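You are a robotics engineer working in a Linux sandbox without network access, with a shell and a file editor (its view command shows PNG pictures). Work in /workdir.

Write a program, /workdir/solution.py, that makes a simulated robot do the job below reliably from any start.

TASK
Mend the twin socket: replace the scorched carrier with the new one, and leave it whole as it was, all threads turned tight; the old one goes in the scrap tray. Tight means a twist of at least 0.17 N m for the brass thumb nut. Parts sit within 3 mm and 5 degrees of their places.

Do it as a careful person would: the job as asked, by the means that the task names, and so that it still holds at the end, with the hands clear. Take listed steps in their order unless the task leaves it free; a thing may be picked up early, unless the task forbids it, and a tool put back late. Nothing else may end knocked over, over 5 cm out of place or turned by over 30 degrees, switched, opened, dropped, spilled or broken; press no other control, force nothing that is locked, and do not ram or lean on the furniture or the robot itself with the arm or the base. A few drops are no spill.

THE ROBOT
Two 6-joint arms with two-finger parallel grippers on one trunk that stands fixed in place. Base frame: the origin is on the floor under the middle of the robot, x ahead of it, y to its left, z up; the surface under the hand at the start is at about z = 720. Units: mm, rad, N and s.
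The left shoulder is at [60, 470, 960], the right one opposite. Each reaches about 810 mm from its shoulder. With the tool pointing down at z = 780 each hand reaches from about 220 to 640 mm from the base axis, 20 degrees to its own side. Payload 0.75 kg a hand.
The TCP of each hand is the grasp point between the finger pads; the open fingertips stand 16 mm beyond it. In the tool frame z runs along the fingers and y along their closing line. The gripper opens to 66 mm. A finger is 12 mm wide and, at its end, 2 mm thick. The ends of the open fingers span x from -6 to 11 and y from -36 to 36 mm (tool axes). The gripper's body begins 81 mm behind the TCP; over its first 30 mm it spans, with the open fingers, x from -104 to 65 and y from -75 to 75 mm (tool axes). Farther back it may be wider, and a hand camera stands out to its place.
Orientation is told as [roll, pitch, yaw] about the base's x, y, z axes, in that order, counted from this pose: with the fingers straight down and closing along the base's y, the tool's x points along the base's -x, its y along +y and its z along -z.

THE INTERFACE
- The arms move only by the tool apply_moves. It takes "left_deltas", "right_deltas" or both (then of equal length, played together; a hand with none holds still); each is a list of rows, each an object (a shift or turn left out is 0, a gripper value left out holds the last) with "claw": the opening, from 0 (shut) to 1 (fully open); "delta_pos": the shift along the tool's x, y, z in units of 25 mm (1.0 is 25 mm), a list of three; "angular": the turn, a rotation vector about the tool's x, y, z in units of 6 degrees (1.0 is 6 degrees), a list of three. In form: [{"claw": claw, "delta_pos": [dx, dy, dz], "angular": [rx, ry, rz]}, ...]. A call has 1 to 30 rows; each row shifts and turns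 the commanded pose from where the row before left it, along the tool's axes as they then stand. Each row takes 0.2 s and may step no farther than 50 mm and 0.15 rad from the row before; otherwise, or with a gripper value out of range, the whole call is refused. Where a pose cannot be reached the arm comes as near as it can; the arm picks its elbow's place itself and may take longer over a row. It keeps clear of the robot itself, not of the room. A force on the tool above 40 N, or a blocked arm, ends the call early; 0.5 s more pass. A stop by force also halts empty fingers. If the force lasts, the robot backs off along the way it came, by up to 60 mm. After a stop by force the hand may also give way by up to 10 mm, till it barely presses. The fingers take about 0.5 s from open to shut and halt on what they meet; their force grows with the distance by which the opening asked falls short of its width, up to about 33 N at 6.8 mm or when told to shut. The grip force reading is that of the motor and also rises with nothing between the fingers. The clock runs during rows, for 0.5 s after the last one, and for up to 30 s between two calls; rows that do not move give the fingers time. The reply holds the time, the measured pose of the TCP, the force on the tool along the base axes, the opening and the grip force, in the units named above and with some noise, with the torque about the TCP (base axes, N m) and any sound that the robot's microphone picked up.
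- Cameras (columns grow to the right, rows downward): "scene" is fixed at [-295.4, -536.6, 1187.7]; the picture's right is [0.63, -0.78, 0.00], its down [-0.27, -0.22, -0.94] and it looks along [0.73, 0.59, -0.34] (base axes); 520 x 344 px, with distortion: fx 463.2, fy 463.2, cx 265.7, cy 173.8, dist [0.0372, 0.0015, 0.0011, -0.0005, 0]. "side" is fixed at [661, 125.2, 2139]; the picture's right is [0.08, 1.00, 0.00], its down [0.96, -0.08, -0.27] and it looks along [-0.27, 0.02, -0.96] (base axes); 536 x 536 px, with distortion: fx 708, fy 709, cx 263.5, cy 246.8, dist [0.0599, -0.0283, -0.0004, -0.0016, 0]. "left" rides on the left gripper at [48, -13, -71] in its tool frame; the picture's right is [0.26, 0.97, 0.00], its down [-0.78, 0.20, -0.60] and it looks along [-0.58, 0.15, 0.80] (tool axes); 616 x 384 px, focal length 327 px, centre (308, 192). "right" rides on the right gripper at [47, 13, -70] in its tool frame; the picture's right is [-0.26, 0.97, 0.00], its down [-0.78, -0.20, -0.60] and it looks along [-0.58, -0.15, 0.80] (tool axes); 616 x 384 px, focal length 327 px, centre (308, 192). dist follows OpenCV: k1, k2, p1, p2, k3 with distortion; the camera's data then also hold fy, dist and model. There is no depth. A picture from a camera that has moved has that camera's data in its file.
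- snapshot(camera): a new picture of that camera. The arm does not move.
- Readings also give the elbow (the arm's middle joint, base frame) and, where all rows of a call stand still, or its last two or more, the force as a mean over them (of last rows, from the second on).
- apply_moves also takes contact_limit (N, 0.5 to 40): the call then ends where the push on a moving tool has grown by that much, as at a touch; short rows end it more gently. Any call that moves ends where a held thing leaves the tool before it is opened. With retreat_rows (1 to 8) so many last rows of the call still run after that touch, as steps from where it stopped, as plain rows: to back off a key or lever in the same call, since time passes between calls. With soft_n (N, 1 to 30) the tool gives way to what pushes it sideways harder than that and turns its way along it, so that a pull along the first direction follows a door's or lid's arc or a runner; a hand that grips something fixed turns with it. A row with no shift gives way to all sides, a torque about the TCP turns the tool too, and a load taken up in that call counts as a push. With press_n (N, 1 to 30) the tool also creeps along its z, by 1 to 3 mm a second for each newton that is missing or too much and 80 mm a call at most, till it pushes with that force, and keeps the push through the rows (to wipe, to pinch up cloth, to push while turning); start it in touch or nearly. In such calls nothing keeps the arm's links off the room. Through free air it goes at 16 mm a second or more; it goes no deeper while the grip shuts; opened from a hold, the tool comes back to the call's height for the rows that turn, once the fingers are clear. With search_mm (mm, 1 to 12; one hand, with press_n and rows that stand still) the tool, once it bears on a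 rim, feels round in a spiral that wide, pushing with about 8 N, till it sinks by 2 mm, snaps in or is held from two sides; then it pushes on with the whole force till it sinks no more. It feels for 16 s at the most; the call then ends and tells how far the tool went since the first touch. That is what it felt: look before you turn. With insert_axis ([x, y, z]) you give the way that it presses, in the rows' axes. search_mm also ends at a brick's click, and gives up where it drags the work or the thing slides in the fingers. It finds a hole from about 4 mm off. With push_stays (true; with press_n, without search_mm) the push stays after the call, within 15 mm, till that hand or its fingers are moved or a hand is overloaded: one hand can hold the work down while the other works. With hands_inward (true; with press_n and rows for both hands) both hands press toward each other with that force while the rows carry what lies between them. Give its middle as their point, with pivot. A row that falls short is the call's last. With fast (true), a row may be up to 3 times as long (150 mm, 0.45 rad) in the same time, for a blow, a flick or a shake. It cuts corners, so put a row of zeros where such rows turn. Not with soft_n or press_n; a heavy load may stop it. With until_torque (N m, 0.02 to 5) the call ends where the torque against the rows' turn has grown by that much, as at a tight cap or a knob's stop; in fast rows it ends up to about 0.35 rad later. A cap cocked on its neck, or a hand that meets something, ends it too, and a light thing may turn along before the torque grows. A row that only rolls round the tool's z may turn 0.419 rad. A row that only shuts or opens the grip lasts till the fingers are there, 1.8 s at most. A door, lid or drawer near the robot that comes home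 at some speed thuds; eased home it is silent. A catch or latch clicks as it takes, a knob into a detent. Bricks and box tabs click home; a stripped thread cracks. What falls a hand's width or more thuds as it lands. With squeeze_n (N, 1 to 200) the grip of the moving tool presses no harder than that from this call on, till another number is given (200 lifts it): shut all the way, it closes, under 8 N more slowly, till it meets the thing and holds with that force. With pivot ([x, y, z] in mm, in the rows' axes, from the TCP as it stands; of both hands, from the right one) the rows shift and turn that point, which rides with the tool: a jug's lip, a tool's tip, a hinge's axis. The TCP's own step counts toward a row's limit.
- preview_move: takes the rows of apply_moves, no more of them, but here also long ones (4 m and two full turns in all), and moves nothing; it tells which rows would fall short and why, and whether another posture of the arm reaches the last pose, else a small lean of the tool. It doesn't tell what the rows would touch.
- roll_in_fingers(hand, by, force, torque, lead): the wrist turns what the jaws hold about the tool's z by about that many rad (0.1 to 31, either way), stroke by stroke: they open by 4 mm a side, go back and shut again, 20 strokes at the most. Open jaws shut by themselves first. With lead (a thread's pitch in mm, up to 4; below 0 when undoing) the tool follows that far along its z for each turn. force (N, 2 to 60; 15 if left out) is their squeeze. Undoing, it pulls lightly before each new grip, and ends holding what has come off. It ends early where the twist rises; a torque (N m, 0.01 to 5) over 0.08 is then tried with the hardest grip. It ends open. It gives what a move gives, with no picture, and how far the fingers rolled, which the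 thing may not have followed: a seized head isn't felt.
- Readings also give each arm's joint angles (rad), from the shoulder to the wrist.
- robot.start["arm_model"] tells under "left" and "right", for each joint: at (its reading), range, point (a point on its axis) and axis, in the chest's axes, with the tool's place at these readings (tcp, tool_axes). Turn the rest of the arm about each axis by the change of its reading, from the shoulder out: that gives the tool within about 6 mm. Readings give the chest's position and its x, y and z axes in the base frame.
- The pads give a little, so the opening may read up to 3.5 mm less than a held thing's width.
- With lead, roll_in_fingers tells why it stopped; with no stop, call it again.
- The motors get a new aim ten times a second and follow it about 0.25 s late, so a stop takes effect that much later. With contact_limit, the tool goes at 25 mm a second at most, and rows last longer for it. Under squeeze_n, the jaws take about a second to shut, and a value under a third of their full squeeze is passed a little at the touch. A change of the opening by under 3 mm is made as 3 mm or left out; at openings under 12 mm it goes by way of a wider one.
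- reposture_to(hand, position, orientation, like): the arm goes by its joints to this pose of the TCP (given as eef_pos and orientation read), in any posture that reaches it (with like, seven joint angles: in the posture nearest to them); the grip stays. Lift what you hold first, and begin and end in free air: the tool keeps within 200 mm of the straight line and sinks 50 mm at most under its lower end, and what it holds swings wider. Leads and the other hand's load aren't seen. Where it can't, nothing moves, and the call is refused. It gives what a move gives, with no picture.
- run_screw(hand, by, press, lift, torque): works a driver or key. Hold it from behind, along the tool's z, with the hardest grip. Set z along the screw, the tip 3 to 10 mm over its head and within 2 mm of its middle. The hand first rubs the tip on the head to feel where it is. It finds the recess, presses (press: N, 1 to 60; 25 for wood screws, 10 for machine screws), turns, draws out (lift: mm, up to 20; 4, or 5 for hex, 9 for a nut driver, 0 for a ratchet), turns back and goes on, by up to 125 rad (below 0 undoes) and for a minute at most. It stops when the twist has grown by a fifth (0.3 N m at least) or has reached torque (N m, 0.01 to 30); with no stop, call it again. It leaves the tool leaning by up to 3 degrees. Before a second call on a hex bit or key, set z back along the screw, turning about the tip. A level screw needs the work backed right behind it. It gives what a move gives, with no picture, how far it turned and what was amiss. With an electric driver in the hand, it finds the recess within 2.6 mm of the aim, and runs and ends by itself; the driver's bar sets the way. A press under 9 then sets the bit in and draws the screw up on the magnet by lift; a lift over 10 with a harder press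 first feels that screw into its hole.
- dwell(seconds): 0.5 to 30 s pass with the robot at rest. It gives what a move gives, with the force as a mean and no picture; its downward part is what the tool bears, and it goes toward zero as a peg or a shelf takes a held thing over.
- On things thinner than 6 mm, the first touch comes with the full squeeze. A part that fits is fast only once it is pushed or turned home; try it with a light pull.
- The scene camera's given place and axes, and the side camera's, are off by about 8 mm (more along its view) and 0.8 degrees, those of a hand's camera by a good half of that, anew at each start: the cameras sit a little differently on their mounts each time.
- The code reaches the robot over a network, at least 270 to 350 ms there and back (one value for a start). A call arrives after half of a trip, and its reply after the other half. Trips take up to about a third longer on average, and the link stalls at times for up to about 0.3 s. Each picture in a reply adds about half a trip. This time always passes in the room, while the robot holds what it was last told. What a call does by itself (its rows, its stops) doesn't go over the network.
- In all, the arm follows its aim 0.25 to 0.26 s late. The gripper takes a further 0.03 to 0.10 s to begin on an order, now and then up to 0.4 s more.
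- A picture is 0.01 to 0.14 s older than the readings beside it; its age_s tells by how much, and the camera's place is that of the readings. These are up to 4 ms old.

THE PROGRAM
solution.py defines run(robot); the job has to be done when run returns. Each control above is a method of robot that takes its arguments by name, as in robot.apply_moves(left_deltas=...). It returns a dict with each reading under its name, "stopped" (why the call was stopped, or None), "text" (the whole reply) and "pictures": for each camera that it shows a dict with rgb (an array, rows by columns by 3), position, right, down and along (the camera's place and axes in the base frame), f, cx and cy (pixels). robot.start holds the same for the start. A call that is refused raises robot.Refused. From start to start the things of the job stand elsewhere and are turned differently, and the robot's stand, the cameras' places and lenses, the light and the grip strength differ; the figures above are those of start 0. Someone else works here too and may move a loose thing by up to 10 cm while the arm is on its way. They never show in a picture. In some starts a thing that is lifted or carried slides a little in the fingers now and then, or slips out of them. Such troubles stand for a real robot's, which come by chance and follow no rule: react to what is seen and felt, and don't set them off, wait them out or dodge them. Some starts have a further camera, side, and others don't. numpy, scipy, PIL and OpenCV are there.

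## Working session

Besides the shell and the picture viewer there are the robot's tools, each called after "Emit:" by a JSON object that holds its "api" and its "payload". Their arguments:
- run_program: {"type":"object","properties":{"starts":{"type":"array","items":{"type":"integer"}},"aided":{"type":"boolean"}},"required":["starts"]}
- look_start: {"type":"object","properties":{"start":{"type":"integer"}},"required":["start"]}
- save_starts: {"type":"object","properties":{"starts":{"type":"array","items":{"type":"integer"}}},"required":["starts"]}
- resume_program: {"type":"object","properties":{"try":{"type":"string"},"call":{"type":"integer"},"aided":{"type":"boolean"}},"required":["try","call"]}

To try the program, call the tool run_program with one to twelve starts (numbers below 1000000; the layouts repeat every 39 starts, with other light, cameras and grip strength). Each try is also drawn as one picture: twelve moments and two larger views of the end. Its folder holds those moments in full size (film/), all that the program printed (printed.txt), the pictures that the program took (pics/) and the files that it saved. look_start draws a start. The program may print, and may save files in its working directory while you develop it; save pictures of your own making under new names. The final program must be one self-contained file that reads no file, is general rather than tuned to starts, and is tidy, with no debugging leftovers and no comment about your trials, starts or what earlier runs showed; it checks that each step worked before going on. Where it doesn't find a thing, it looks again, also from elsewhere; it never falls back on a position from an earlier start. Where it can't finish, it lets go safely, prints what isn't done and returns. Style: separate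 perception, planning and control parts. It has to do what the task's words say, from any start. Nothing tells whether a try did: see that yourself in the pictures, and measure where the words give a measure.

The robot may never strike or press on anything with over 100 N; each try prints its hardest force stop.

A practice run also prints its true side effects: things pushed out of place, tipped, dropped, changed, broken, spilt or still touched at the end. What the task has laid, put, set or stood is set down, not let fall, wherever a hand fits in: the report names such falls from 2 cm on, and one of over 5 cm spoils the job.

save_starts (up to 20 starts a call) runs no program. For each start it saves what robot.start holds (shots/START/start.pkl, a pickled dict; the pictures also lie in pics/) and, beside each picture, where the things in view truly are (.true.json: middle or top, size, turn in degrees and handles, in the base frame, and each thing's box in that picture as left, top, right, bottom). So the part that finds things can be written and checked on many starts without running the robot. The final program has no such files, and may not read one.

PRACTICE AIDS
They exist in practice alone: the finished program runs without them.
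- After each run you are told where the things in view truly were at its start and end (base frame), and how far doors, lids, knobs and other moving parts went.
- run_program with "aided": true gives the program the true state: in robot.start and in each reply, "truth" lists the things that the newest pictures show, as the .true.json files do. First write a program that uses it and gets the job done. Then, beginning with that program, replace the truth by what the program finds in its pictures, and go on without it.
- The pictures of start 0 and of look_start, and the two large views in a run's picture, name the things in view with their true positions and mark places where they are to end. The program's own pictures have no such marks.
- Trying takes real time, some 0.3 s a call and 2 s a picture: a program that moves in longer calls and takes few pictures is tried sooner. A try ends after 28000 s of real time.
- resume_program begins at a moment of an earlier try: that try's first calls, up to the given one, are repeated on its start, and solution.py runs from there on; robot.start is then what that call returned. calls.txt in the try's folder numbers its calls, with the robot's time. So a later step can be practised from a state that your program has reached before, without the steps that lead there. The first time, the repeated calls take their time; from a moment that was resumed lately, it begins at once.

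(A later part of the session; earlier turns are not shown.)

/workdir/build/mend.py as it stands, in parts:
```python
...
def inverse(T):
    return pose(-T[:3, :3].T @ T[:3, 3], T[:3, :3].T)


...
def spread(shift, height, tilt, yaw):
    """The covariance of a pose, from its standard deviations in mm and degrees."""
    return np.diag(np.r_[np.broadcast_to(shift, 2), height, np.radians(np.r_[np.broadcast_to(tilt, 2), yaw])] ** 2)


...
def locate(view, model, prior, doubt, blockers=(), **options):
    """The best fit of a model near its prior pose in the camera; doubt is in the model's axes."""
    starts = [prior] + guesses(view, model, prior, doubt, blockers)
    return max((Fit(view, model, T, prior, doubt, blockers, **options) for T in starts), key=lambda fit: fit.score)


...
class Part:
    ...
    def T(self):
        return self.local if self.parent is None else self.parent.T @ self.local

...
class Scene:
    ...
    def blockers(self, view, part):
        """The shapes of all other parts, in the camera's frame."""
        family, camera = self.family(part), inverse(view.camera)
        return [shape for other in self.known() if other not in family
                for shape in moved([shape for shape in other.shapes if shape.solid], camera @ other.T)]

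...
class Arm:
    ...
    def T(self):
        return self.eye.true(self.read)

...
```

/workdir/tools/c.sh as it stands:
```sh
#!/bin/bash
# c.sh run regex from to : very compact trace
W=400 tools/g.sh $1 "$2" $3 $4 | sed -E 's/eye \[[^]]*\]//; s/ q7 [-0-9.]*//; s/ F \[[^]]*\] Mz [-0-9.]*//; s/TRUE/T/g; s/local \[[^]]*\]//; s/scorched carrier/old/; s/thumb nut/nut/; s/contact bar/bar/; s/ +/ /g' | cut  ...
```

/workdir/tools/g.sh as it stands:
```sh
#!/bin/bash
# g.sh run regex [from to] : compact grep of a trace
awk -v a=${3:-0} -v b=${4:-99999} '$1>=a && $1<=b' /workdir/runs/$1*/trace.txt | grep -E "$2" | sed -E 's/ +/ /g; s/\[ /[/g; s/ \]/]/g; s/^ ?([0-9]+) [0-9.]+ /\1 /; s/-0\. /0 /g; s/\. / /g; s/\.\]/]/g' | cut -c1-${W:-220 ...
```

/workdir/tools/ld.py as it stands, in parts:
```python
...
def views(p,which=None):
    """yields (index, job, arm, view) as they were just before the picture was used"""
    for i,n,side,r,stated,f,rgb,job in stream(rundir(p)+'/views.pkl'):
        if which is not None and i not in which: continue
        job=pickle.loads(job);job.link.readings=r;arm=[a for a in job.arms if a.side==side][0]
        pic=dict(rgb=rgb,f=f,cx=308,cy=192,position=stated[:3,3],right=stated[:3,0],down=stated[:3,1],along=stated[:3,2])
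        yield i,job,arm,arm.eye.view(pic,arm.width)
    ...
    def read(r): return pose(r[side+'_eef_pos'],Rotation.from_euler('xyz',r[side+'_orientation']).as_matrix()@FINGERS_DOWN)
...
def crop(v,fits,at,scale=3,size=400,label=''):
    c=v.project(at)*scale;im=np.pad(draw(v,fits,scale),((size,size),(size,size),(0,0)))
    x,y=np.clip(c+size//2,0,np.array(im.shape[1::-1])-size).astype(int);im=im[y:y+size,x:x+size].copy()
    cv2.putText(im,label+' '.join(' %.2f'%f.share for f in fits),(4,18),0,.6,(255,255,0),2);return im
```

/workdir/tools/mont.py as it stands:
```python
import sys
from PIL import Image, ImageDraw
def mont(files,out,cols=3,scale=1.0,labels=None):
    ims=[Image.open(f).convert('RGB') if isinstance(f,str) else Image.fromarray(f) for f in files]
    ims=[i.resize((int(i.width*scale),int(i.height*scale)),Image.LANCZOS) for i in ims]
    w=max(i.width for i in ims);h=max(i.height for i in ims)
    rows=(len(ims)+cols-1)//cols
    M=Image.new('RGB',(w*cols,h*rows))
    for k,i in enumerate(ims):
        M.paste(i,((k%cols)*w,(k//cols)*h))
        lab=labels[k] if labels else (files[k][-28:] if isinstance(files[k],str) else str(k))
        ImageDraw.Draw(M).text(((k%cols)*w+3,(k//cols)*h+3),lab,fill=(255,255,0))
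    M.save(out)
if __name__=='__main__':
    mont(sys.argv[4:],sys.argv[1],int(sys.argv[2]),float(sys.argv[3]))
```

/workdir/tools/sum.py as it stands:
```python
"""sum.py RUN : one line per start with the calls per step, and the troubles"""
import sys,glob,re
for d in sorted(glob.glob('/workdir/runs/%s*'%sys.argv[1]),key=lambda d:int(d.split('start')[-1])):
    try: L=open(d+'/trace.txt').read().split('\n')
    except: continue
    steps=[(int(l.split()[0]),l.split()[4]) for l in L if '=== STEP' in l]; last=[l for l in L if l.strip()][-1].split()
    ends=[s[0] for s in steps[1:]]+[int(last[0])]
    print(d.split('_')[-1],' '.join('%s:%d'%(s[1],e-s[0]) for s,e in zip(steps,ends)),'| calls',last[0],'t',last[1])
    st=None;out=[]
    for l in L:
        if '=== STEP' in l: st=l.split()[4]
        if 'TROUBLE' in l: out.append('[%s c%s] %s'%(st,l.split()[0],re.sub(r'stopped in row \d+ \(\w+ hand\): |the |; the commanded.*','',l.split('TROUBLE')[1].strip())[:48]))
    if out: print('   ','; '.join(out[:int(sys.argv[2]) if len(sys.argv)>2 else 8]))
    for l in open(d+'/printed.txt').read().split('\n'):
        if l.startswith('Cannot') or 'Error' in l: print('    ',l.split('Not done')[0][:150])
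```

Emit:
{"api": "run_program", "payload": {"starts": [212,213,214,215,216,217,218,219,220,221,222,223], "aided": true}}

```text
start 212: the program ran to its end; ended at 1286 s after 710 calls; force stops 0; side effects: none; picture: runs/047_start212/film.png
truly, at the start (base frame, mm): socket block middle [354.0, 243.0, 757.0], turned -106.0 degrees; new carrier middle [402.0, 458.0, 732.0], turned 38.0 degrees; socket cover middle [354.0, 243.0, 760.0], turned -106.0 degrees; contact bar middle [345.0, 246.0, 758.0], turned -106.0 degrees; contact bar middle [363.0, 241.0, 758.0], turned -106.0 degrees; brass thumb nut middle [371.0, 301.0, 786.0], turned -106.0 degrees; brass thumb nut middle [338.0, 186.0, 786.0], turned -106.0 degrees; scrap tray top [432.0, -79.0, 724.0], turned -98.0 degrees; clothes peg middle [410.0, 80.0, 725.0], turned -85.0 degrees; spares board middle [332.0, 451.0, 723.0], turned -80.0 degrees; scrap tray middle [432.0, -79.0, 734.0], turned -98.0 degrees; leaflet middle [654.0, 413.0, 853.0], turned -101.0 degrees; tape drawer middle [403.0, 381.0, 606.0], slid to 0.0 (shut 0.0, open 260.0); tool drawer middle [403.0, -156.0, 606.0], slid to 0.0 (shut 0.0, open 260.0); cream plug of the power strip middle [685.0, 15.0, 743.0], turned -139.0 degrees
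truly, at the end (base frame, mm): socket block middle [360.0, 233.0, 757.0], turned -106.0 degrees; new carrier middle [360.0, 233.0, 748.0], turned 73.0 degrees; socket cover middle [361.0, 234.0, 760.0], turned -106.0 degrees; contact bar middle [351.0, 236.0, 758.0], turned -107.0 degrees; contact bar middle [369.0, 230.0, 758.0], turned -107.0 degrees; brass thumb nut middle [377.0, 291.0, 786.0], turned 85.0 degrees; brass thumb nut middle [343.0, 175.0, 786.0], turned 176.0 degrees; scorched carrier middle [435.0, -73.0, 732.0], turned -127.0 degrees; scrap tray top [432.0, -79.0, 724.0], turned -98.0 degrees; spares board middle [332.0, 451.0, 723.0], turned -80.0 degrees; tape drawer middle [403.0, 381.0, 606.0], slid to 0.0 (shut 0.0, open 260.0); leaflet middle [654.0, 413.0, 853.0], turned -101.0 degrees
truly, parts that move: tape drawer slides from 0 (shut) to 260 (open) mm: 0 at the start, 0 to 0 on the way, 0 at the end; tool drawer slides from 0 (shut) to 260 (open) mm: 0 at the start, 0 to 0 on the way, 0 at the end
calls 710 pics 88 real 1435 cpu 63

start 213: the program ran to its end; ended at 1596 s after 845 calls; force stops 0; side effects: none; picture: runs/047_start213/film.png
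truly, at the start (base frame, mm): socket block middle [489.0, 298.0, 757.0], turned -87.0 degrees; new carrier middle [424.0, 530.0, 732.0], turned -106.0 degrees; socket cover middle [489.0, 298.0, 760.0], turned -87.0 degrees; brass thumb nut middle [486.0, 358.0, 786.0], turned -87.0 degrees; brass thumb nut middle [492.0, 238.0, 786.0], turned -87.0 degrees; scrap tray top [517.0, -92.0, 724.0], turned -108.0 degrees; clothes peg middle [460.0, 130.0, 725.0], turned -85.0 degrees; scrap tray middle [517.0, -92.0, 734.0], turned -108.0 degrees; spares board middle [491.0, 517.0, 723.0], turned -81.0 degrees; tool drawer middle [453.0, -106.0, 606.0], slid to 0.0 (shut 0.0, open 260.0); tape drawer middle [453.0, 431.0, 606.0], slid to 0.0 (shut 0.0, open 260.0); leaflet middle [705.0, 516.0, 853.0], turned -80.0 degrees
truly, at the end (base frame, mm): socket block middle [495.0, 292.0, 757.0], turned -86.0 degrees; new carrier middle [495.0, 292.0, 748.0], turned 95.0 degrees; socket cover middle [495.0, 293.0, 760.0], turned -85.0 degrees; contact bar middle [485.0, 291.0, 758.0], turned -85.0 degrees; contact bar middle [504.0, 292.0, 758.0], turned -85.0 degrees; brass thumb nut middle [490.0, 352.0, 786.0], turned -77.0 degrees; brass thumb nut middle [499.0, 232.0, 786.0], turned -133.0 degrees; scorched carrier middle [524.0, -92.0, 732.0], turned -166.0 degrees; scrap tray top [517.0, -92.0, 724.0], turned -108.0 degrees; spares board middle [491.0, 517.0, 723.0], turned -81.0 degrees; tape drawer middle [453.0, 431.0, 606.0], slid to 0.0 (shut 0.0, open 260.0); clothes peg middle [460.0, 130.0, 725.0], turned -85.0 degrees
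truly, parts that move: tool drawer slides from 0 (shut) to 260 (open) mm: 0 at the start, 0 to 0 on the way, 0 at the end; tape drawer slides from 0 (shut) to 260 (open) mm: 0 at the start, 0 to 0 on the way, 0 at the end
calls 845 pics 92 real 1777 cpu 65

start 214: the program ran to its end; ended at 1449 s after 774 calls; force stops 0; side effects: none; picture: runs/047_start214/film.png
truly, at the start (base frame, mm): socket block middle [579.0, 228.0, 757.0], turned -72.0 degrees; new carrier middle [373.0, 358.0, 734.0], turned -3.0 degrees; socket cover middle [579.0, 228.0, 760.0], turned -72.0 degrees; brass thumb nut middle [560.0, 285.0, 786.0], turned -72.0 degrees; brass thumb nut middle [598.0, 171.0, 786.0], turned -72.0 degrees; scrap tray top [371.0, -29.0, 724.0], turned -89.0 degrees; scrap tray middle [371.0, -29.0, 734.0], turned -89.0 degrees; clothes peg middle [460.0, 80.0, 725.0], turned -85.0 degrees; spares board middle [403.0, 398.0, 723.0], turned -55.0 degrees; tool drawer middle [453.0, -156.0, 606.0], slid to 0.0 (shut 0.0, open 260.0); cream plug of the power strip middle [735.0, 15.0, 743.0], turned -139.0 degrees
truly, at the end (base frame, mm): socket block middle [579.0, 226.0, 757.0], turned -70.0 degrees; new carrier middle [580.0, 226.0, 748.0], turned -71.0 degrees; socket cover middle [579.0, 227.0, 760.0], turned -71.0 degrees; contact bar middle [571.0, 223.0, 758.0], turned -71.0 degrees; contact bar middle [589.0, 229.0, 758.0], turned -71.0 degrees; brass thumb nut middle [559.0, 283.0, 786.0], turned 105.0 degrees; brass thumb nut middle [600.0, 170.0, 786.0], turned 74.0 degrees; scorched carrier middle [375.0, -35.0, 732.0], turned -30.0 degrees; scrap tray top [371.0, -29.0, 724.0], turned -89.0 degrees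; spares board middle [403.0, 398.0, 723.0], turned -55.0 degrees; tape drawer middle [453.0, 381.0, 606.0], slid to 0.0 (shut 0.0, open 260.0)
truly, parts that move: tool drawer slides from 0 (shut) to 260 (open) mm: 0 at the start, 0 to 0 on the way, 0 at the end; tape drawer slides from 0 (shut) to 260 (open) mm: 0 at the start, 0 to 0 on the way, 0 at the end
calls 774 pics 93 real 1594 cpu 67

start 215: the program ran to its end; ended at 1967 s after 1074 calls; force stops 0; side effects: none; picture: runs/047_start215/film.png
truly, at the start (base frame, mm): socket block middle [429.0, -10.0, 757.0], turned -81.0 degrees; new carrier middle [278.0, 311.0, 734.0], turned -153.0 degrees; socket cover middle [429.0, -10.0, 760.0], turned -81.0 degrees; contact bar middle [420.0, -12.0, 758.0], turned -81.0 degrees; contact bar middle [438.0, -9.0, 758.0], turned -81.0 degrees; brass thumb nut middle [420.0, 49.0, 786.0], turned -81.0 degrees; brass thumb nut middle [438.0, -70.0, 786.0], turned -81.0 degrees; scrap tray top [270.0, -120.0, 724.0], turned -94.0 degrees; clothes peg middle [310.0, 30.0, 725.0], turned -85.0 degrees; scrap tray middle [270.0, -120.0, 734.0], turned -94.0 degrees; cream plug of the power strip middle [585.0, -35.0, 743.0], turned -139.0 degrees; white power strip middle [740.0, -283.0, 740.0], turned -82.0 degrees; grey and orange lead of the power strip middle [745.0, -219.0, 732.0]; spares board middle [230.0, 362.0, 723.0], turned -75.0 degrees
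truly, at the end (base frame, mm): socket block middle [433.0, -3.0, 757.0], turned -82.0 degrees; new carrier middle [434.0, -3.0, 748.0], turned -82.0 degrees; socket cover middle [434.0, -3.0, 760.0], turned -82.0 degrees; contact bar middle [425.0, -5.0, 758.0], turned 97.0 degrees; contact bar middle [444.0, -3.0, 758.0], turned -83.0 degrees; brass thumb nut middle [425.0, 56.0, 786.0], turned 51.0 degrees; brass thumb nut middle [441.0, -62.0, 786.0], turned -131.0 degrees; scorched carrier middle [271.0, -120.0, 732.0], turned -94.0 degrees; scrap tray top [270.0, -120.0, 724.0], turned -94.0 degrees; spares board middle [230.0, 362.0, 723.0], turned -75.0 degrees; tape drawer middle [303.0, 331.0, 606.0], slid to 0.0 (shut 0.0, open 260.0); leaflet middle [648.0, 389.0, 853.0], turned -101.0 degrees; scrap tray middle [270.0, -120.0, 734.0], turned -94.0 degrees
truly, parts that move: tape drawer slides from 0 (shut) to 260 (open) mm: 0 at the start, 0 to 0 on the way, 0 at the end; tool drawer slides from 0 (shut) to 260 (open) mm: 0 at the start, 0 to 0 on the way, 0 at the end
Trying again: stopped in row 4 (left hand): the held thing left the tool; the commanded pose is now the measured one.
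Trying again: the thumb nut has slipped out.
Trying again: the new carrier is not right in its seat.
Trying again: stopped in row 6 (left hand): the held thing left the tool; the commanded pose is now the measured one.
Trying again: the contact bar has slipped out.
calls 1074 pics 128 real 2124 cpu 99

start 216: the program ran to its end; ended at 1528 s after 823 calls; force stops 0; side effects: none; picture: runs/047_start216/film.png
truly, at the start (base frame, mm): socket block middle [416.0, 135.0, 757.0], turned -99.0 degrees; new carrier middle [245.0, 391.0, 733.0], turned -135.0 degrees; socket cover middle [416.0, 135.0, 760.0], turned -99.0 degrees; contact bar middle [407.0, 137.0, 758.0], turned -99.0 degrees; contact bar middle [425.0, 134.0, 758.0], turned -99.0 degrees; brass thumb nut middle [426.0, 195.0, 786.0], turned -99.0 degrees; brass thumb nut middle [406.0, 76.0, 786.0], turned -99.0 degrees; scrap tray top [341.0, -233.0, 724.0], turned -84.0 degrees; clothes peg middle [310.0, -20.0, 725.0], turned -85.0 degrees; scrap tray middle [341.0, -233.0, 734.0], turned -84.0 degrees; spares board middle [257.0, 314.0, 723.0], turned -108.0 degrees; leaflet middle [598.0, 330.0, 853.0], turned -91.0 degrees; cream plug of the power strip middle [585.0, -85.0, 743.0], turned -139.0 degrees; tool drawer middle [303.0, -256.0, 606.0], slid to 0.0 (shut 0.0, open 260.0)
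truly, at the end (base frame, mm): socket block middle [415.0, 133.0, 757.0], turned -99.0 degrees; new carrier middle [415.0, 133.0, 748.0], turned 81.0 degrees; socket cover middle [415.0, 134.0, 760.0], turned -99.0 degrees; contact bar middle [405.0, 135.0, 758.0], turned -99.0 degrees; contact bar middle [423.0, 131.0, 758.0], turned -99.0 degrees; brass thumb nut middle [424.0, 193.0, 786.0], turned 137.0 degrees; brass thumb nut middle [405.0, 74.0, 786.0], turned -87.0 degrees; scorched carrier middle [355.0, -239.0, 744.0], turned 35.0 degrees; scrap tray top [342.0, -233.0, 724.0], turned -84.0 degrees; spares board middle [257.0, 314.0, 723.0], turned -108.0 degrees; scrap tray middle [342.0, -233.0, 734.0], turned -84.0 degrees; leaflet middle [598.0, 330.0, 853.0], turned -91.0 degrees; tool drawer middle [303.0, -256.0, 606.0], slid to 0.0 (shut 0.0, open 260.0)
truly, parts that move: tool drawer slides from 0 (shut) to 260 (open) mm: 0 at the start, 0 to 0 on the way, 0 at the end; tape drawer slides from 0 (shut) to 260 (open) mm: 0 at the start, 0 to 0 on the way, 0 at the end
calls 823 pics 100 real 1750 cpu 70

start 217: the program ran to its end; ended at 1412 s after 775 calls; force stops 0; side effects: none; picture: runs/047_start217/film.png
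truly, at the start (base frame, mm): socket block middle [390.0, 81.0, 757.0], turned -92.0 degrees; new carrier middle [336.0, 438.0, 733.0], turned 121.0 degrees; socket cover middle [390.0, 81.0, 760.0], turned -92.0 degrees; contact bar middle [380.0, 81.0, 758.0], turned -92.0 degrees; contact bar middle [399.0, 81.0, 758.0], turned -92.0 degrees; brass thumb nut middle [391.0, 141.0, 786.0], turned -92.0 degrees; brass thumb nut middle [388.0, 21.0, 786.0], turned -92.0 degrees; scrap tray top [245.0, -53.0, 724.0], turned -86.0 degrees; scrap tray middle [245.0, -53.0, 734.0], turned -86.0 degrees; clothes peg middle [310.0, 80.0, 725.0], turned -85.0 degrees; cream plug of the power strip middle [585.0, 15.0, 743.0], turned -139.0 degrees; leaflet middle [614.0, 437.0, 853.0], turned -102.0 degrees; spares board middle [272.0, 457.0, 723.0], turned -74.0 degrees
truly, at the end (base frame, mm): socket block middle [391.0, 74.0, 757.0], turned -90.0 degrees; new carrier middle [390.0, 73.0, 748.0], turned 90.0 degrees; socket cover middle [390.0, 74.0, 760.0], turned -91.0 degrees; contact bar middle [380.0, 73.0, 758.0], turned -90.0 degrees; contact bar middle [399.0, 72.0, 758.0], turned -91.0 degrees; brass thumb nut middle [391.0, 134.0, 786.0], turned 80.0 degrees; brass thumb nut middle [390.0, 14.0, 786.0], turned -137.0 degrees; scorched carrier middle [248.0, -42.0, 732.0], turned 5.0 degrees; scrap tray top [245.0, -53.0, 724.0], turned -86.0 degrees; spares board middle [272.0, 457.0, 723.0], turned -74.0 degrees; leaflet middle [614.0, 437.0, 853.0], turned -102.0 degrees; tape drawer middle [303.0, 381.0, 606.0], slid to 0.0 (shut 0.0, open 260.0); clothes peg middle [310.0, 80.0, 725.0], turned -85.0 degrees
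truly, parts that move: tape drawer slides from 0 (shut) to 260 (open) mm: 0 at the start, 0 to 0 on the way, 0 at the end
Trying again: the contact bar is not right in its seat.
calls 775 pics 93 real 1625 cpu 70

start 218: the program ran to its end; ended at 1679 s after 899 calls; force stops 0; side effects: none; picture: runs/047_start218/film.png
truly, at the start (base frame, mm): socket block middle [446.0, 41.0, 757.0], turned -84.0 degrees; new carrier middle [270.0, 256.0, 728.0], turned 25.0 degrees; socket cover middle [446.0, 41.0, 760.0], turned -84.0 degrees; contact bar middle [437.0, 40.0, 758.0], turned -84.0 degrees; contact bar middle [456.0, 42.0, 758.0], turned -84.0 degrees; brass thumb nut middle [440.0, 100.0, 786.0], turned -84.0 degrees; brass thumb nut middle [452.0, -19.0, 786.0], turned -84.0 degrees; scrap tray top [358.0, -189.0, 724.0], turned -56.0 degrees; scrap tray middle [358.0, -189.0, 734.0], turned -56.0 degrees; clothes peg middle [360.0, -20.0, 725.0], turned -85.0 degrees; spares board middle [353.0, 308.0, 723.0], turned -85.0 degrees; cream plug of the power strip middle [635.0, -85.0, 743.0], turned -139.0 degrees; leaflet middle [671.0, 315.0, 853.0], turned -91.0 degrees; tool drawer middle [353.0, -256.0, 606.0], slid to 0.0 (shut 0.0, open 260.0)
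truly, at the end (base frame, mm): socket block middle [434.0, 36.0, 757.0], turned -84.0 degrees; new carrier middle [434.0, 36.0, 748.0], turned 96.0 degrees; socket cover middle [433.0, 37.0, 760.0], turned -84.0 degrees; contact bar middle [425.0, 34.0, 758.0], turned -84.0 degrees; contact bar middle [444.0, 36.0, 758.0], turned -84.0 degrees; brass thumb nut middle [428.0, 96.0, 786.0], turned 84.0 degrees; brass thumb nut middle [440.0, -23.0, 786.0], turned -159.0 degrees; scorched carrier middle [369.0, -182.0, 732.0], turned -145.0 degrees; scrap tray top [358.0, -189.0, 724.0], turned -56.0 degrees; spares board middle [353.0, 308.0, 723.0], turned -85.0 degrees; scrap tray middle [358.0, -189.0, 734.0], turned -56.0 degrees; tool drawer middle [353.0, -256.0, 606.0], slid to 0.0 (shut 0.0, open 260.0); leaflet middle [671.0, 315.0, 853.0], turned -91.0 degrees
truly, parts that move: tool drawer slides from 0 (shut) to 260 (open) mm: 0 at the start, 0 to 0 on the way, 0 at the end; tape drawer slides from 0 (shut) to 260 (open) mm: 0 at the start, 0 to 0 on the way, 0 at the end
Trying again: the thumb nut was not where it had been.
calls 899 pics 103 real 1809 cpu 80

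start 219: the program ran to its end; ended at 1362 s after 758 calls; force stops 0; side effects: none; picture: runs/047_start219/film.png
truly, at the start (base frame, mm): socket block middle [480.0, 143.0, 757.0], turned -77.0 degrees; new carrier middle [358.0, 398.0, 732.0], turned 98.0 degrees; socket cover middle [480.0, 143.0, 760.0], turned -77.0 degrees; brass thumb nut middle [466.0, 201.0, 786.0], turned -77.0 degrees; brass thumb nut middle [494.0, 85.0, 786.0], turned -77.0 degrees; scrap tray top [364.0, -114.0, 724.0], turned -56.0 degrees; scrap tray middle [364.0, -114.0, 734.0], turned -56.0 degrees; clothes peg middle [360.0, 130.0, 725.0], turned -85.0 degrees; cream plug of the power strip middle [635.0, 65.0, 743.0], turned -139.0 degrees
truly, at the end (base frame, mm): socket block middle [468.0, 157.0, 757.0], turned -76.0 degrees; new carrier middle [468.0, 157.0, 748.0], turned -76.0 degrees; socket cover middle [468.0, 157.0, 760.0], turned -77.0 degrees; contact bar middle [478.0, 159.0, 758.0], turned -76.0 degrees; brass thumb nut middle [454.0, 216.0, 786.0], turned 157.0 degrees; brass thumb nut middle [483.0, 99.0, 786.0], turned -43.0 degrees; scorched carrier middle [366.0, -111.0, 732.0], turned 5.0 degrees; scrap tray top [364.0, -114.0, 724.0], turned -56.0 degrees; spares board middle [335.0, 480.0, 723.0], turned -89.0 degrees; leaflet middle [578.0, 511.0, 853.0], turned -71.0 degrees; tape drawer middle [353.0, 431.0, 606.0], slid to 0.0 (shut 0.0, open 260.0); clothes peg middle [360.0, 130.0, 725.0], turned -85.0 degrees; scrap tray middle [364.0, -114.0, 734.0], turned -56.0 degrees
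truly, parts that move: tape drawer slides from 0 (shut) to 260 (open) mm: 0 at the start, 0 to 0 on the way, 0 at the end; tool drawer slides from 0 (shut) to 260 (open) mm: 0 at the start, 0 to 0 on the way, 0 at the end
calls 758 pics 91 real 1524 cpu 65

start 220: the program ran to its end; ended at 1471 s after 843 calls; force stops 0; side effects: none; picture: runs/047_start220/film.png
truly, at the start (base frame, mm): socket block middle [431.0, 138.0, 757.0], turned -92.0 degrees; new carrier middle [259.0, 449.0, 734.0], turned 120.0 degrees; socket cover middle [431.0, 138.0, 760.0], turned -92.0 degrees; contact bar middle [421.0, 138.0, 758.0], turned -92.0 degrees; contact bar middle [440.0, 138.0, 758.0], turned -92.0 degrees; brass thumb nut middle [432.0, 198.0, 786.0], turned -92.0 degrees; brass thumb nut middle [429.0, 78.0, 786.0], turned -92.0 degrees; scrap tray top [320.0, -102.0, 724.0], turned -123.0 degrees; clothes peg middle [310.0, 130.0, 725.0], turned -85.0 degrees; scrap tray middle [320.0, -102.0, 734.0], turned -123.0 degrees; cream plug of the power strip middle [585.0, 65.0, 743.0], turned -139.0 degrees; leaflet middle [530.0, 520.0, 853.0], turned -84.0 degrees; spares board middle [223.0, 485.0, 723.0], turned -83.0 degrees
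truly, at the end (base frame, mm): socket block middle [429.0, 133.0, 757.0], turned -94.0 degrees; new carrier middle [429.0, 133.0, 748.0], turned -94.0 degrees; socket cover middle [430.0, 133.0, 760.0], turned -94.0 degrees; contact bar middle [420.0, 133.0, 758.0], turned -94.0 degrees; contact bar middle [439.0, 132.0, 758.0], turned -95.0 degrees; brass thumb nut middle [433.0, 193.0, 786.0], turned 39.0 degrees; brass thumb nut middle [425.0, 73.0, 786.0], turned -141.0 degrees; scorched carrier middle [326.0, -107.0, 732.0], turned -34.0 degrees; scrap tray top [320.0, -102.0, 724.0], turned -123.0 degrees; spares board middle [223.0, 485.0, 723.0], turned -83.0 degrees; leaflet middle [530.0, 520.0, 853.0], turned -84.0 degrees; clothes peg middle [310.0, 130.0, 725.0], turned -85.0 degrees; scrap tray middle [320.0, -102.0, 734.0], turned -123.0 degrees
truly, parts that move: tool drawer slides from 0 (shut) to 260 (open) mm: 0 at the start, 0 to 0 on the way, 0 at the end
Trying again: the new carrier is not right in its seat.
calls 843 pics 93 real 1645 cpu 65

start 221: the program ran to its end; ended at 1428 s after 784 calls; force stops 0; side effects: none; picture: runs/047_start221/film.png
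truly, at the start (base frame, mm): socket block middle [274.0, 192.0, 757.0], turned -82.0 degrees; new carrier middle [312.0, 462.0, 734.0], turned 111.0 degrees; socket cover middle [274.0, 192.0, 760.0], turned -82.0 degrees; contact bar middle [265.0, 191.0, 758.0], turned -82.0 degrees; brass thumb nut middle [266.0, 252.0, 786.0], turned -82.0 degrees; brass thumb nut middle [282.0, 133.0, 786.0], turned -82.0 degrees; scrap tray top [339.0, -147.0, 724.0], turned -113.0 degrees; spares board middle [346.0, 404.0, 723.0], turned -66.0 degrees; leaflet middle [554.0, 362.0, 853.0], turned -97.0 degrees; clothes peg middle [310.0, 30.0, 725.0], turned -85.0 degrees; scrap tray middle [339.0, -147.0, 734.0], turned -113.0 degrees; tape drawer middle [303.0, 331.0, 606.0], slid to 0.0 (shut 0.0, open 260.0); cream plug of the power strip middle [585.0, -35.0, 743.0], turned -139.0 degrees
truly, at the end (base frame, mm): socket block middle [292.0, 176.0, 757.0], turned -83.0 degrees; new carrier middle [292.0, 175.0, 748.0], turned 97.0 degrees; socket cover middle [292.0, 176.0, 760.0], turned -83.0 degrees; contact bar middle [282.0, 173.0, 758.0], turned -84.0 degrees; contact bar middle [301.0, 176.0, 758.0], turned -83.0 degrees; brass thumb nut middle [285.0, 235.0, 786.0], turned -175.0 degrees; brass thumb nut middle [299.0, 116.0, 786.0], turned -180.0 degrees; scorched carrier middle [343.0, -146.0, 732.0], turned 36.0 degrees; scrap tray top [339.0, -147.0, 724.0], turned -113.0 degrees; spares board middle [346.0, 404.0, 723.0], turned -66.0 degrees; leaflet middle [554.0, 362.0, 853.0], turned -97.0 degrees; scrap tray middle [339.0, -147.0, 734.0], turned -113.0 degrees; tape drawer middle [303.0, 331.0, 606.0], slid to 0.0 (shut 0.0, open 260.0);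 tool drawer middle [303.0, -206.0, 606.0], slid to 0.0 (shut 0.0, open 260.0)
truly, parts that move: tape drawer slides from 0 (shut) to 260 (open) mm: 0 at the start, 0 to 0 on the way, 0 at the end; tool drawer slides from 0 (shut) to 260 (open) mm: 0 at the start, 0 to 0 on the way, 0 at the end
calls 784 pics 91 real 1644 cpu 65

start 222: the program ran to its end; ended at 1700 s after 941 calls; force stops 0; side effects: none; picture: runs/047_start222/film.png
truly, at the start (base frame, mm): socket block middle [462.0, 76.0, 757.0], turned -78.0 degrees; new carrier middle [351.0, 389.0, 733.0], turned -51.0 degrees; socket cover middle [462.0, 76.0, 760.0], turned -78.0 degrees; brass thumb nut middle [450.0, 135.0, 786.0], turned -78.0 degrees; brass thumb nut middle [475.0, 18.0, 786.0], turned -78.0 degrees; scrap tray top [351.0, -178.0, 724.0], turned -79.0 degrees; clothes peg middle [360.0, 30.0, 725.0], turned -85.0 degrees; scrap tray middle [351.0, -178.0, 734.0], turned -79.0 degrees; spares board middle [408.0, 412.0, 723.0], turned -89.0 degrees; tape drawer middle [353.0, 331.0, 606.0], slid to 0.0 (shut 0.0, open 260.0)
truly, at the end (base frame, mm): socket block middle [457.0, 83.0, 757.0], turned -79.0 degrees; new carrier middle [456.0, 83.0, 748.0], turned -79.0 degrees; socket cover middle [457.0, 84.0, 760.0], turned -79.0 degrees; contact bar middle [447.0, 81.0, 758.0], turned -79.0 degrees; contact bar middle [465.0, 85.0, 758.0], turned -78.0 degrees; brass thumb nut middle [445.0, 142.0, 786.0], turned 54.0 degrees; brass thumb nut middle [469.0, 25.0, 786.0], turned 164.0 degrees; scorched carrier middle [363.0, -179.0, 732.0], turned 40.0 degrees; scrap tray top [356.0, -180.0, 724.0], turned -79.0 degrees; spares board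 middle [413.0, 417.0, 723.0], turned -87.0 degrees; scrap tray middle [356.0, -180.0, 734.0], turned -79.0 degrees; leaflet middle [670.0, 424.0, 853.0], turned -86.0 degrees
truly, parts that move: tape drawer slides from 0 (shut) to 260 (open) mm: 0 at the start, 0 to 0 on the way, 0 at the end; tool drawer slides from 0 (shut) to 260 (open) mm: 0 at the start, 0 to 0 on the way, 0 at the end
Trying again: the fingers did not shut on the new carrier.
Trying again: the new carrier has moved.
Trying again: the scorched carrier did not get down into the tray.
Trying again: the scorched carrier did not get down into the tray.
calls 941 pics 101 real 1846 cpu 73

start 223: the program ran to its end; ended at 1625 s after 887 calls; force stops 0; side effects: none; picture: runs/047_start223/film.png
truly, at the start (base frame, mm): socket block middle [382.0, 238.0, 757.0], turned -94.0 degrees; new carrier middle [342.0, 425.0, 732.0], turned 37.0 degrees; socket cover middle [382.0, 238.0, 760.0], turned -94.0 degrees; contact bar middle [373.0, 239.0, 758.0], turned -94.0 degrees; brass thumb nut middle [386.0, 298.0, 786.0], turned -94.0 degrees; brass thumb nut middle [378.0, 178.0, 786.0], turned -94.0 degrees; scrap tray top [390.0, -70.0, 724.0], turned -100.0 degrees; spares board middle [296.0, 481.0, 723.0], turned -116.0 degrees; clothes peg middle [360.0, 80.0, 725.0], turned -85.0 degrees; scrap tray middle [390.0, -70.0, 734.0], turned -100.0 degrees; leaflet middle [609.0, 408.0, 853.0], turned -101.0 degrees
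truly, at the end (base frame, mm): socket block middle [387.0, 231.0, 757.0], turned -96.0 degrees; new carrier middle [387.0, 231.0, 748.0], turned -96.0 degrees; socket cover middle [387.0, 231.0, 760.0], turned -96.0 degrees; contact bar middle [377.0, 231.0, 758.0], turned -96.0 degrees; contact bar middle [396.0, 230.0, 758.0], turned -96.0 degrees; brass thumb nut middle [393.0, 291.0, 786.0], turned -132.0 degrees; brass thumb nut middle [381.0, 171.0, 786.0], turned 136.0 degrees; scorched carrier middle [383.0, -73.0, 732.0], turned 141.0 degrees; scrap tray top [390.0, -70.0, 724.0], turned -100.0 degrees; spares board middle [296.0, 481.0, 723.0], turned -116.0 degrees; leaflet middle [609.0, 408.0, 853.0], turned -101.0 degrees; tape drawer middle [353.0, 381.0, 606.0], slid to 0.0 (shut 0.0, open 260.0)
truly, parts that move: tape drawer slides from 0 (shut) to 260 (open) mm: 0 at the start, 0 to 0 on the way, 0 at the end; tool drawer slides from 0 (shut) to 260 (open) mm: 0 at the start, 0 to 0 on the way, 0 at the end
Trying again: the fingers did not shut on the scorched carrier.
calls 887 pics 101 real 1836 cpu 73
```

```bash
cd /workdir; python3 tools/sum.py 047 6; for s in 216 222; do W=150 tools/c.sh 047_start$s "STEP (9|10)"; done
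```

```text
start212 0:31 1:0 2:86 3:86 4:31 5:29 6:40 7:37 8:30 9:40 10:41 11:128 12:127 13:0 14:2 15:2 | calls 710 t 1285.8
start213 0:31 1:0 2:85 3:89 4:33 5:36 6:52 7:40 8:34 9:42 10:130 11:140 12:129 13:0 14:2 15:2 | calls 845 t 1596.0
start214 0:30 1:19 2:97 3:91 4:32 5:30 6:35 7:33 8:33 9:35 10:52 11:132 12:129 13:22 14:2 15:2 | calls 774 t 1449.1
start215 0:30 1:0 2:89 3:118 4:36 5:38 6:128 7:39 8:168 9:39 10:59 11:135 12:191 13:0 14:2 15:2 | calls 1074 t 1966.5
    [3 c200] held thing left tool; [3 c207] thumb nut has slipped out; [6 c362] new carrier is not right in its seat; [8 c496] held thing left tool; [8 c501] contact bar has slipped out
start216 0:30 1:0 2:86 3:83 4:35 5:31 6:127 7:36 8:31 9:36 10:54 11:131 12:139 13:0 14:2 15:2 | calls 823 t 1528.1
start217 0:30 1:0 2:90 3:88 4:30 5:29 6:37 7:43 8:76 9:34 10:45 11:143 12:127 13:0 14:2 15:1 | calls 775 t 1411.7
    [8 c385] contact bar is not right in its seat
start218 0:30 1:19 2:102 3:92 4:42 5:40 6:46 7:30 8:46 9:77 10:54 11:134 12:162 13:21 14:2 15:2 | calls 899 t 1678.7
    [12 c733] thumb nut was not where it had been
start219 0:30 1:25 2:95 3:87 4:32 5:34 6:43 7:37 8:39 9:35 10:46 11:128 12:123 13:0 14:2 15:2 | calls 758 t 1362.1
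start220 0:30 1:0 2:99 3:91 4:38 5:30 6:85 7:32 8:38 9:42 10:64 11:143 12:147 13:0 14:2 15:2 | calls 843 t 1470.8
    [6 c334] new carrier is not right in its seat
start221 0:31 1:0 2:82 3:85 4:39 5:30 6:37 7:56 8:37 9:41 10:45 11:157 12:140 13:0 14:2 15:2 | calls 784 t 1427.7
start222 0:30 1:27 2:116 3:109 4:31 5:35 6:72 7:41 8:39 9:64 10:52 11:162 12:136 13:23 14:2 15:2 | calls 941 t 1700.2
    [6 c374] fingers did not shut on new carrier; [6 c378] new carrier has moved; [9 c535] scorched carrier did not get down into tray; [9 c545] scorched carrier did not get down into tray
start223 0:31 1:0 2:85 3:82 4:35 5:28 6:44 7:35 8:32 9:82 10:137 11:136 12:156 13:0 14:2 15:2 | calls 887 t 1625.2
    [9 c386] fingers did not shut on scorched carrier
459 === STEP 9 call 459 real 976 cpu 49
495 === STEP 10 call 495 real 1035 cpu 54
500 === STEP 9 call 500 real 950 cpu 50
564 === STEP 10 call 564 real 1063 cpu 55
```

```bash
cd /workdir; W=190 tools/c.sh 047_start216 "track|measure|lower|TROUBLE|set_down|let_go|plan|look" 470 495; echo; W=190 tools/c.sh 047_start222 "track|measure|lower|TROUBLE|set_down|let_go|plan|look" 515 564
```

```text
471 lower 3 left [-0.4 0.3 -0.7 0.5 0.6 0.2] r at [278 33.8 740.4] w 56.1 
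477 look 67 r at [278.1 32.9 750.5] w 41.6
477 measure old ok 0.66/208 d [-0.1 -0.2 0.5 0.1 0.1 -0] T [279, 30, 737] y22 t0 err [-1 3 0.5] -0.1
478 look 68 r at [278.1 32.9 750.5] w 41.6
481 look 69 r at [226.3 -111.6 954.4] w 41.6
481 measure old ok 0.78/208 d [-0.1 0 0.1 0.1 -0.1 -0.1] T [227, -113, 941] y36 t1 err [-0.8 1.4 0.5] -0.4
481 track scrap tray ok 0.85/86 d [-4.9 -4.1 0 0 0 -0.8] T [341, -233, 734] y-84 t0 err [10.4 -3.7 0] -1.3
483 >set_down right [351.4 -236.7 724]
488 lower 3 left [1.5 1.4 12.9 2.1 -6.6 2.6] r at [352.9 -235.4 758.3] w 41.6 T [354, -239, 744] y35 t20 err [-1 3.7 1.4] -0.1
488 >let_go right
493 look 70 r at [354.4 -234.3 836.3] w 56.8
493 track scrap tray ok 0.89/60 d [3.4 4.1 0 0 0 0.1] T [342, -233, 734] y-84 t0 err [5 -0.6 0] -1.2
493 track old FAIL 0.59/175 d [0 0 0 0 0 0] T [355, -239, 744] y35 t20 err [-2 3.7 -11.5] -0.1
495 look 71 r at [318.4 -263.2 930.8] w 56.8
495 plan grasp (0.89,left,[0 0 37.2]) lean 0
495 plan grasp (0.85,left,[0 0 37.2]) lean 0

524 look 62 r at [301.3 7.7 752.5] w 41.5
524 measure old ok 0.75/209 d [-0.6 1 0.5 0 -0.1 0.2] T [303, 2, 739] y-76 t0 err [-2.7 5.6 0] 1.1
525 look 63 r at [301.3 7.7 752.5] w 41.5
528 look 64 r at [244.3 -53.6 955.8] w 41.5
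528 measure old ok 0.77/209 d [-1.5 0.2 0.5 -0.3 -0.4 0.5] T [243, -60, 942] y41 t1 err [2.5 7.1 0.8] 0.6
528 track scrap tray ok 0.90/87 d [-1.4 -1.6 0 0 0 -0.3] T [351, -178, 734] y-79 t0 err [14.8 1.4 0] -0.0
530 >set_down right [365.8 -176.6 724]
535 lower 1 left [1.8 1.5 17.2 2.1 -3.4 -5.1] r at [366.4 -175.8 762.8] w 41.5 T [367, -182, 745] y39 t21 err [0.7 6.9 4.7] 1.7
535 !!! TROUBLE the old did not get down into the tray
536 look 65 r at [366.4 -175.8 762.8] w 41.5
539 look 66 r at [286.9 -97 956.5] w 41.5
539 measure old FAIL 0.44/184 d [0 0 0 0 0 0] T [286, -104, 939] y40 t20 err [2.1 7.9 4.4] 0.3
539 measure old ok 0.73/182 d [-3 0.3 3 -0.3 20.2 -0] T [286, -104, 939] y40 t20 err [2.3 7.7 6.9] 0.3
539 track scrap tray ok 0.93/82 d [0.6 1.1 0 0 0 0.1] T [351, -178, 734] y-79 t0 err [13.7 1.7 0] 0.1
541 >set_down right [364.7 -176.3 724]
545 lower 2 left [2.2 1.6 16 5.1 -11.4 -2.7] r at [368.4 -172.9 759] w 41.5 T [364, -180, 745] y39 t20 err [3 5.4 3.5] 1.9
545 !!! TROUBLE the old did not get down into the tray
546 look 67 r at [368.4 -172.9 759] w 41.5
549 look 68 r at [285.9 -96.5 832.4] w 41.5
549 measure old ok 0.61/178 d [-2.5 0.5 1 0 17.2 -0.1] T [282, -104, 819] y40 t19 err [2.5 5.6 3.6] 1.2
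549 track scrap tray ok 0.89/64 d [0.8 1.5 0 0 0 0.2] T [352, -177, 734] y-79 t0 err [11.1 1.2 0] 0.2
553 >set_down right [363.1 -175.8 724]
559 lower 3 left [2.2 2.1 7.9 7.7 -9.3 -4.2] r at [367.9 -170.8 749.5] w 41.5 T [361, -178, 737] y40 t7 err [3.9 4 3.4] 1.0
559 >let_go right
564 look 69 r at [366.5 -170.4 828.4] w 56.4
564 track scrap tray ok 0.89/85 d [-0.5 0.4 0 0 0 -0.2] T [356, -180, 734] y-79 t0 err [6.8 3.7 0] 0.1
564 track old ok 0.83/200 d [-0.5 1.4 0.8 0.6 0 0] T [363, -179, 732] y40 t0 err [3.6 4.8 1.3] 1.0
564 plan grasp (0.68,left,[0 0 37.2]) lean 0
564 plan grasp (0.24,left,[-1.5 0 36.6]) lean 8
```

```bash
cd /workdir; cat > /tmp/t.py <<'E'
exec(open('tools/ld.py').read())
from PIL import Image
ims=[]
for run,idx in (('047_start222',[64,68,69]),('047_start216',[69,70,71])):
    for i,job,arm,v in views(run,idx):
        sc=job.scene
        f=locate(v,sc.tray.shapes,inverse(v.camera)@sc.tray.T,spread(6,4,3,3),sc.blockers(v,sc.tray))
        ims.append(crop(v,[f],f.T[:3,3]+f.T[:3,2]*14,scale=2,size=600,label='%s %d'%(run[-3:],i)))
Image.fromarray(np.vstack([np.hstack(ims[:3]),np.hstack(ims[3:])])).save('/tmp/m.png')
E
python3 /tmp/t.py
```

```text
(no output)
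```

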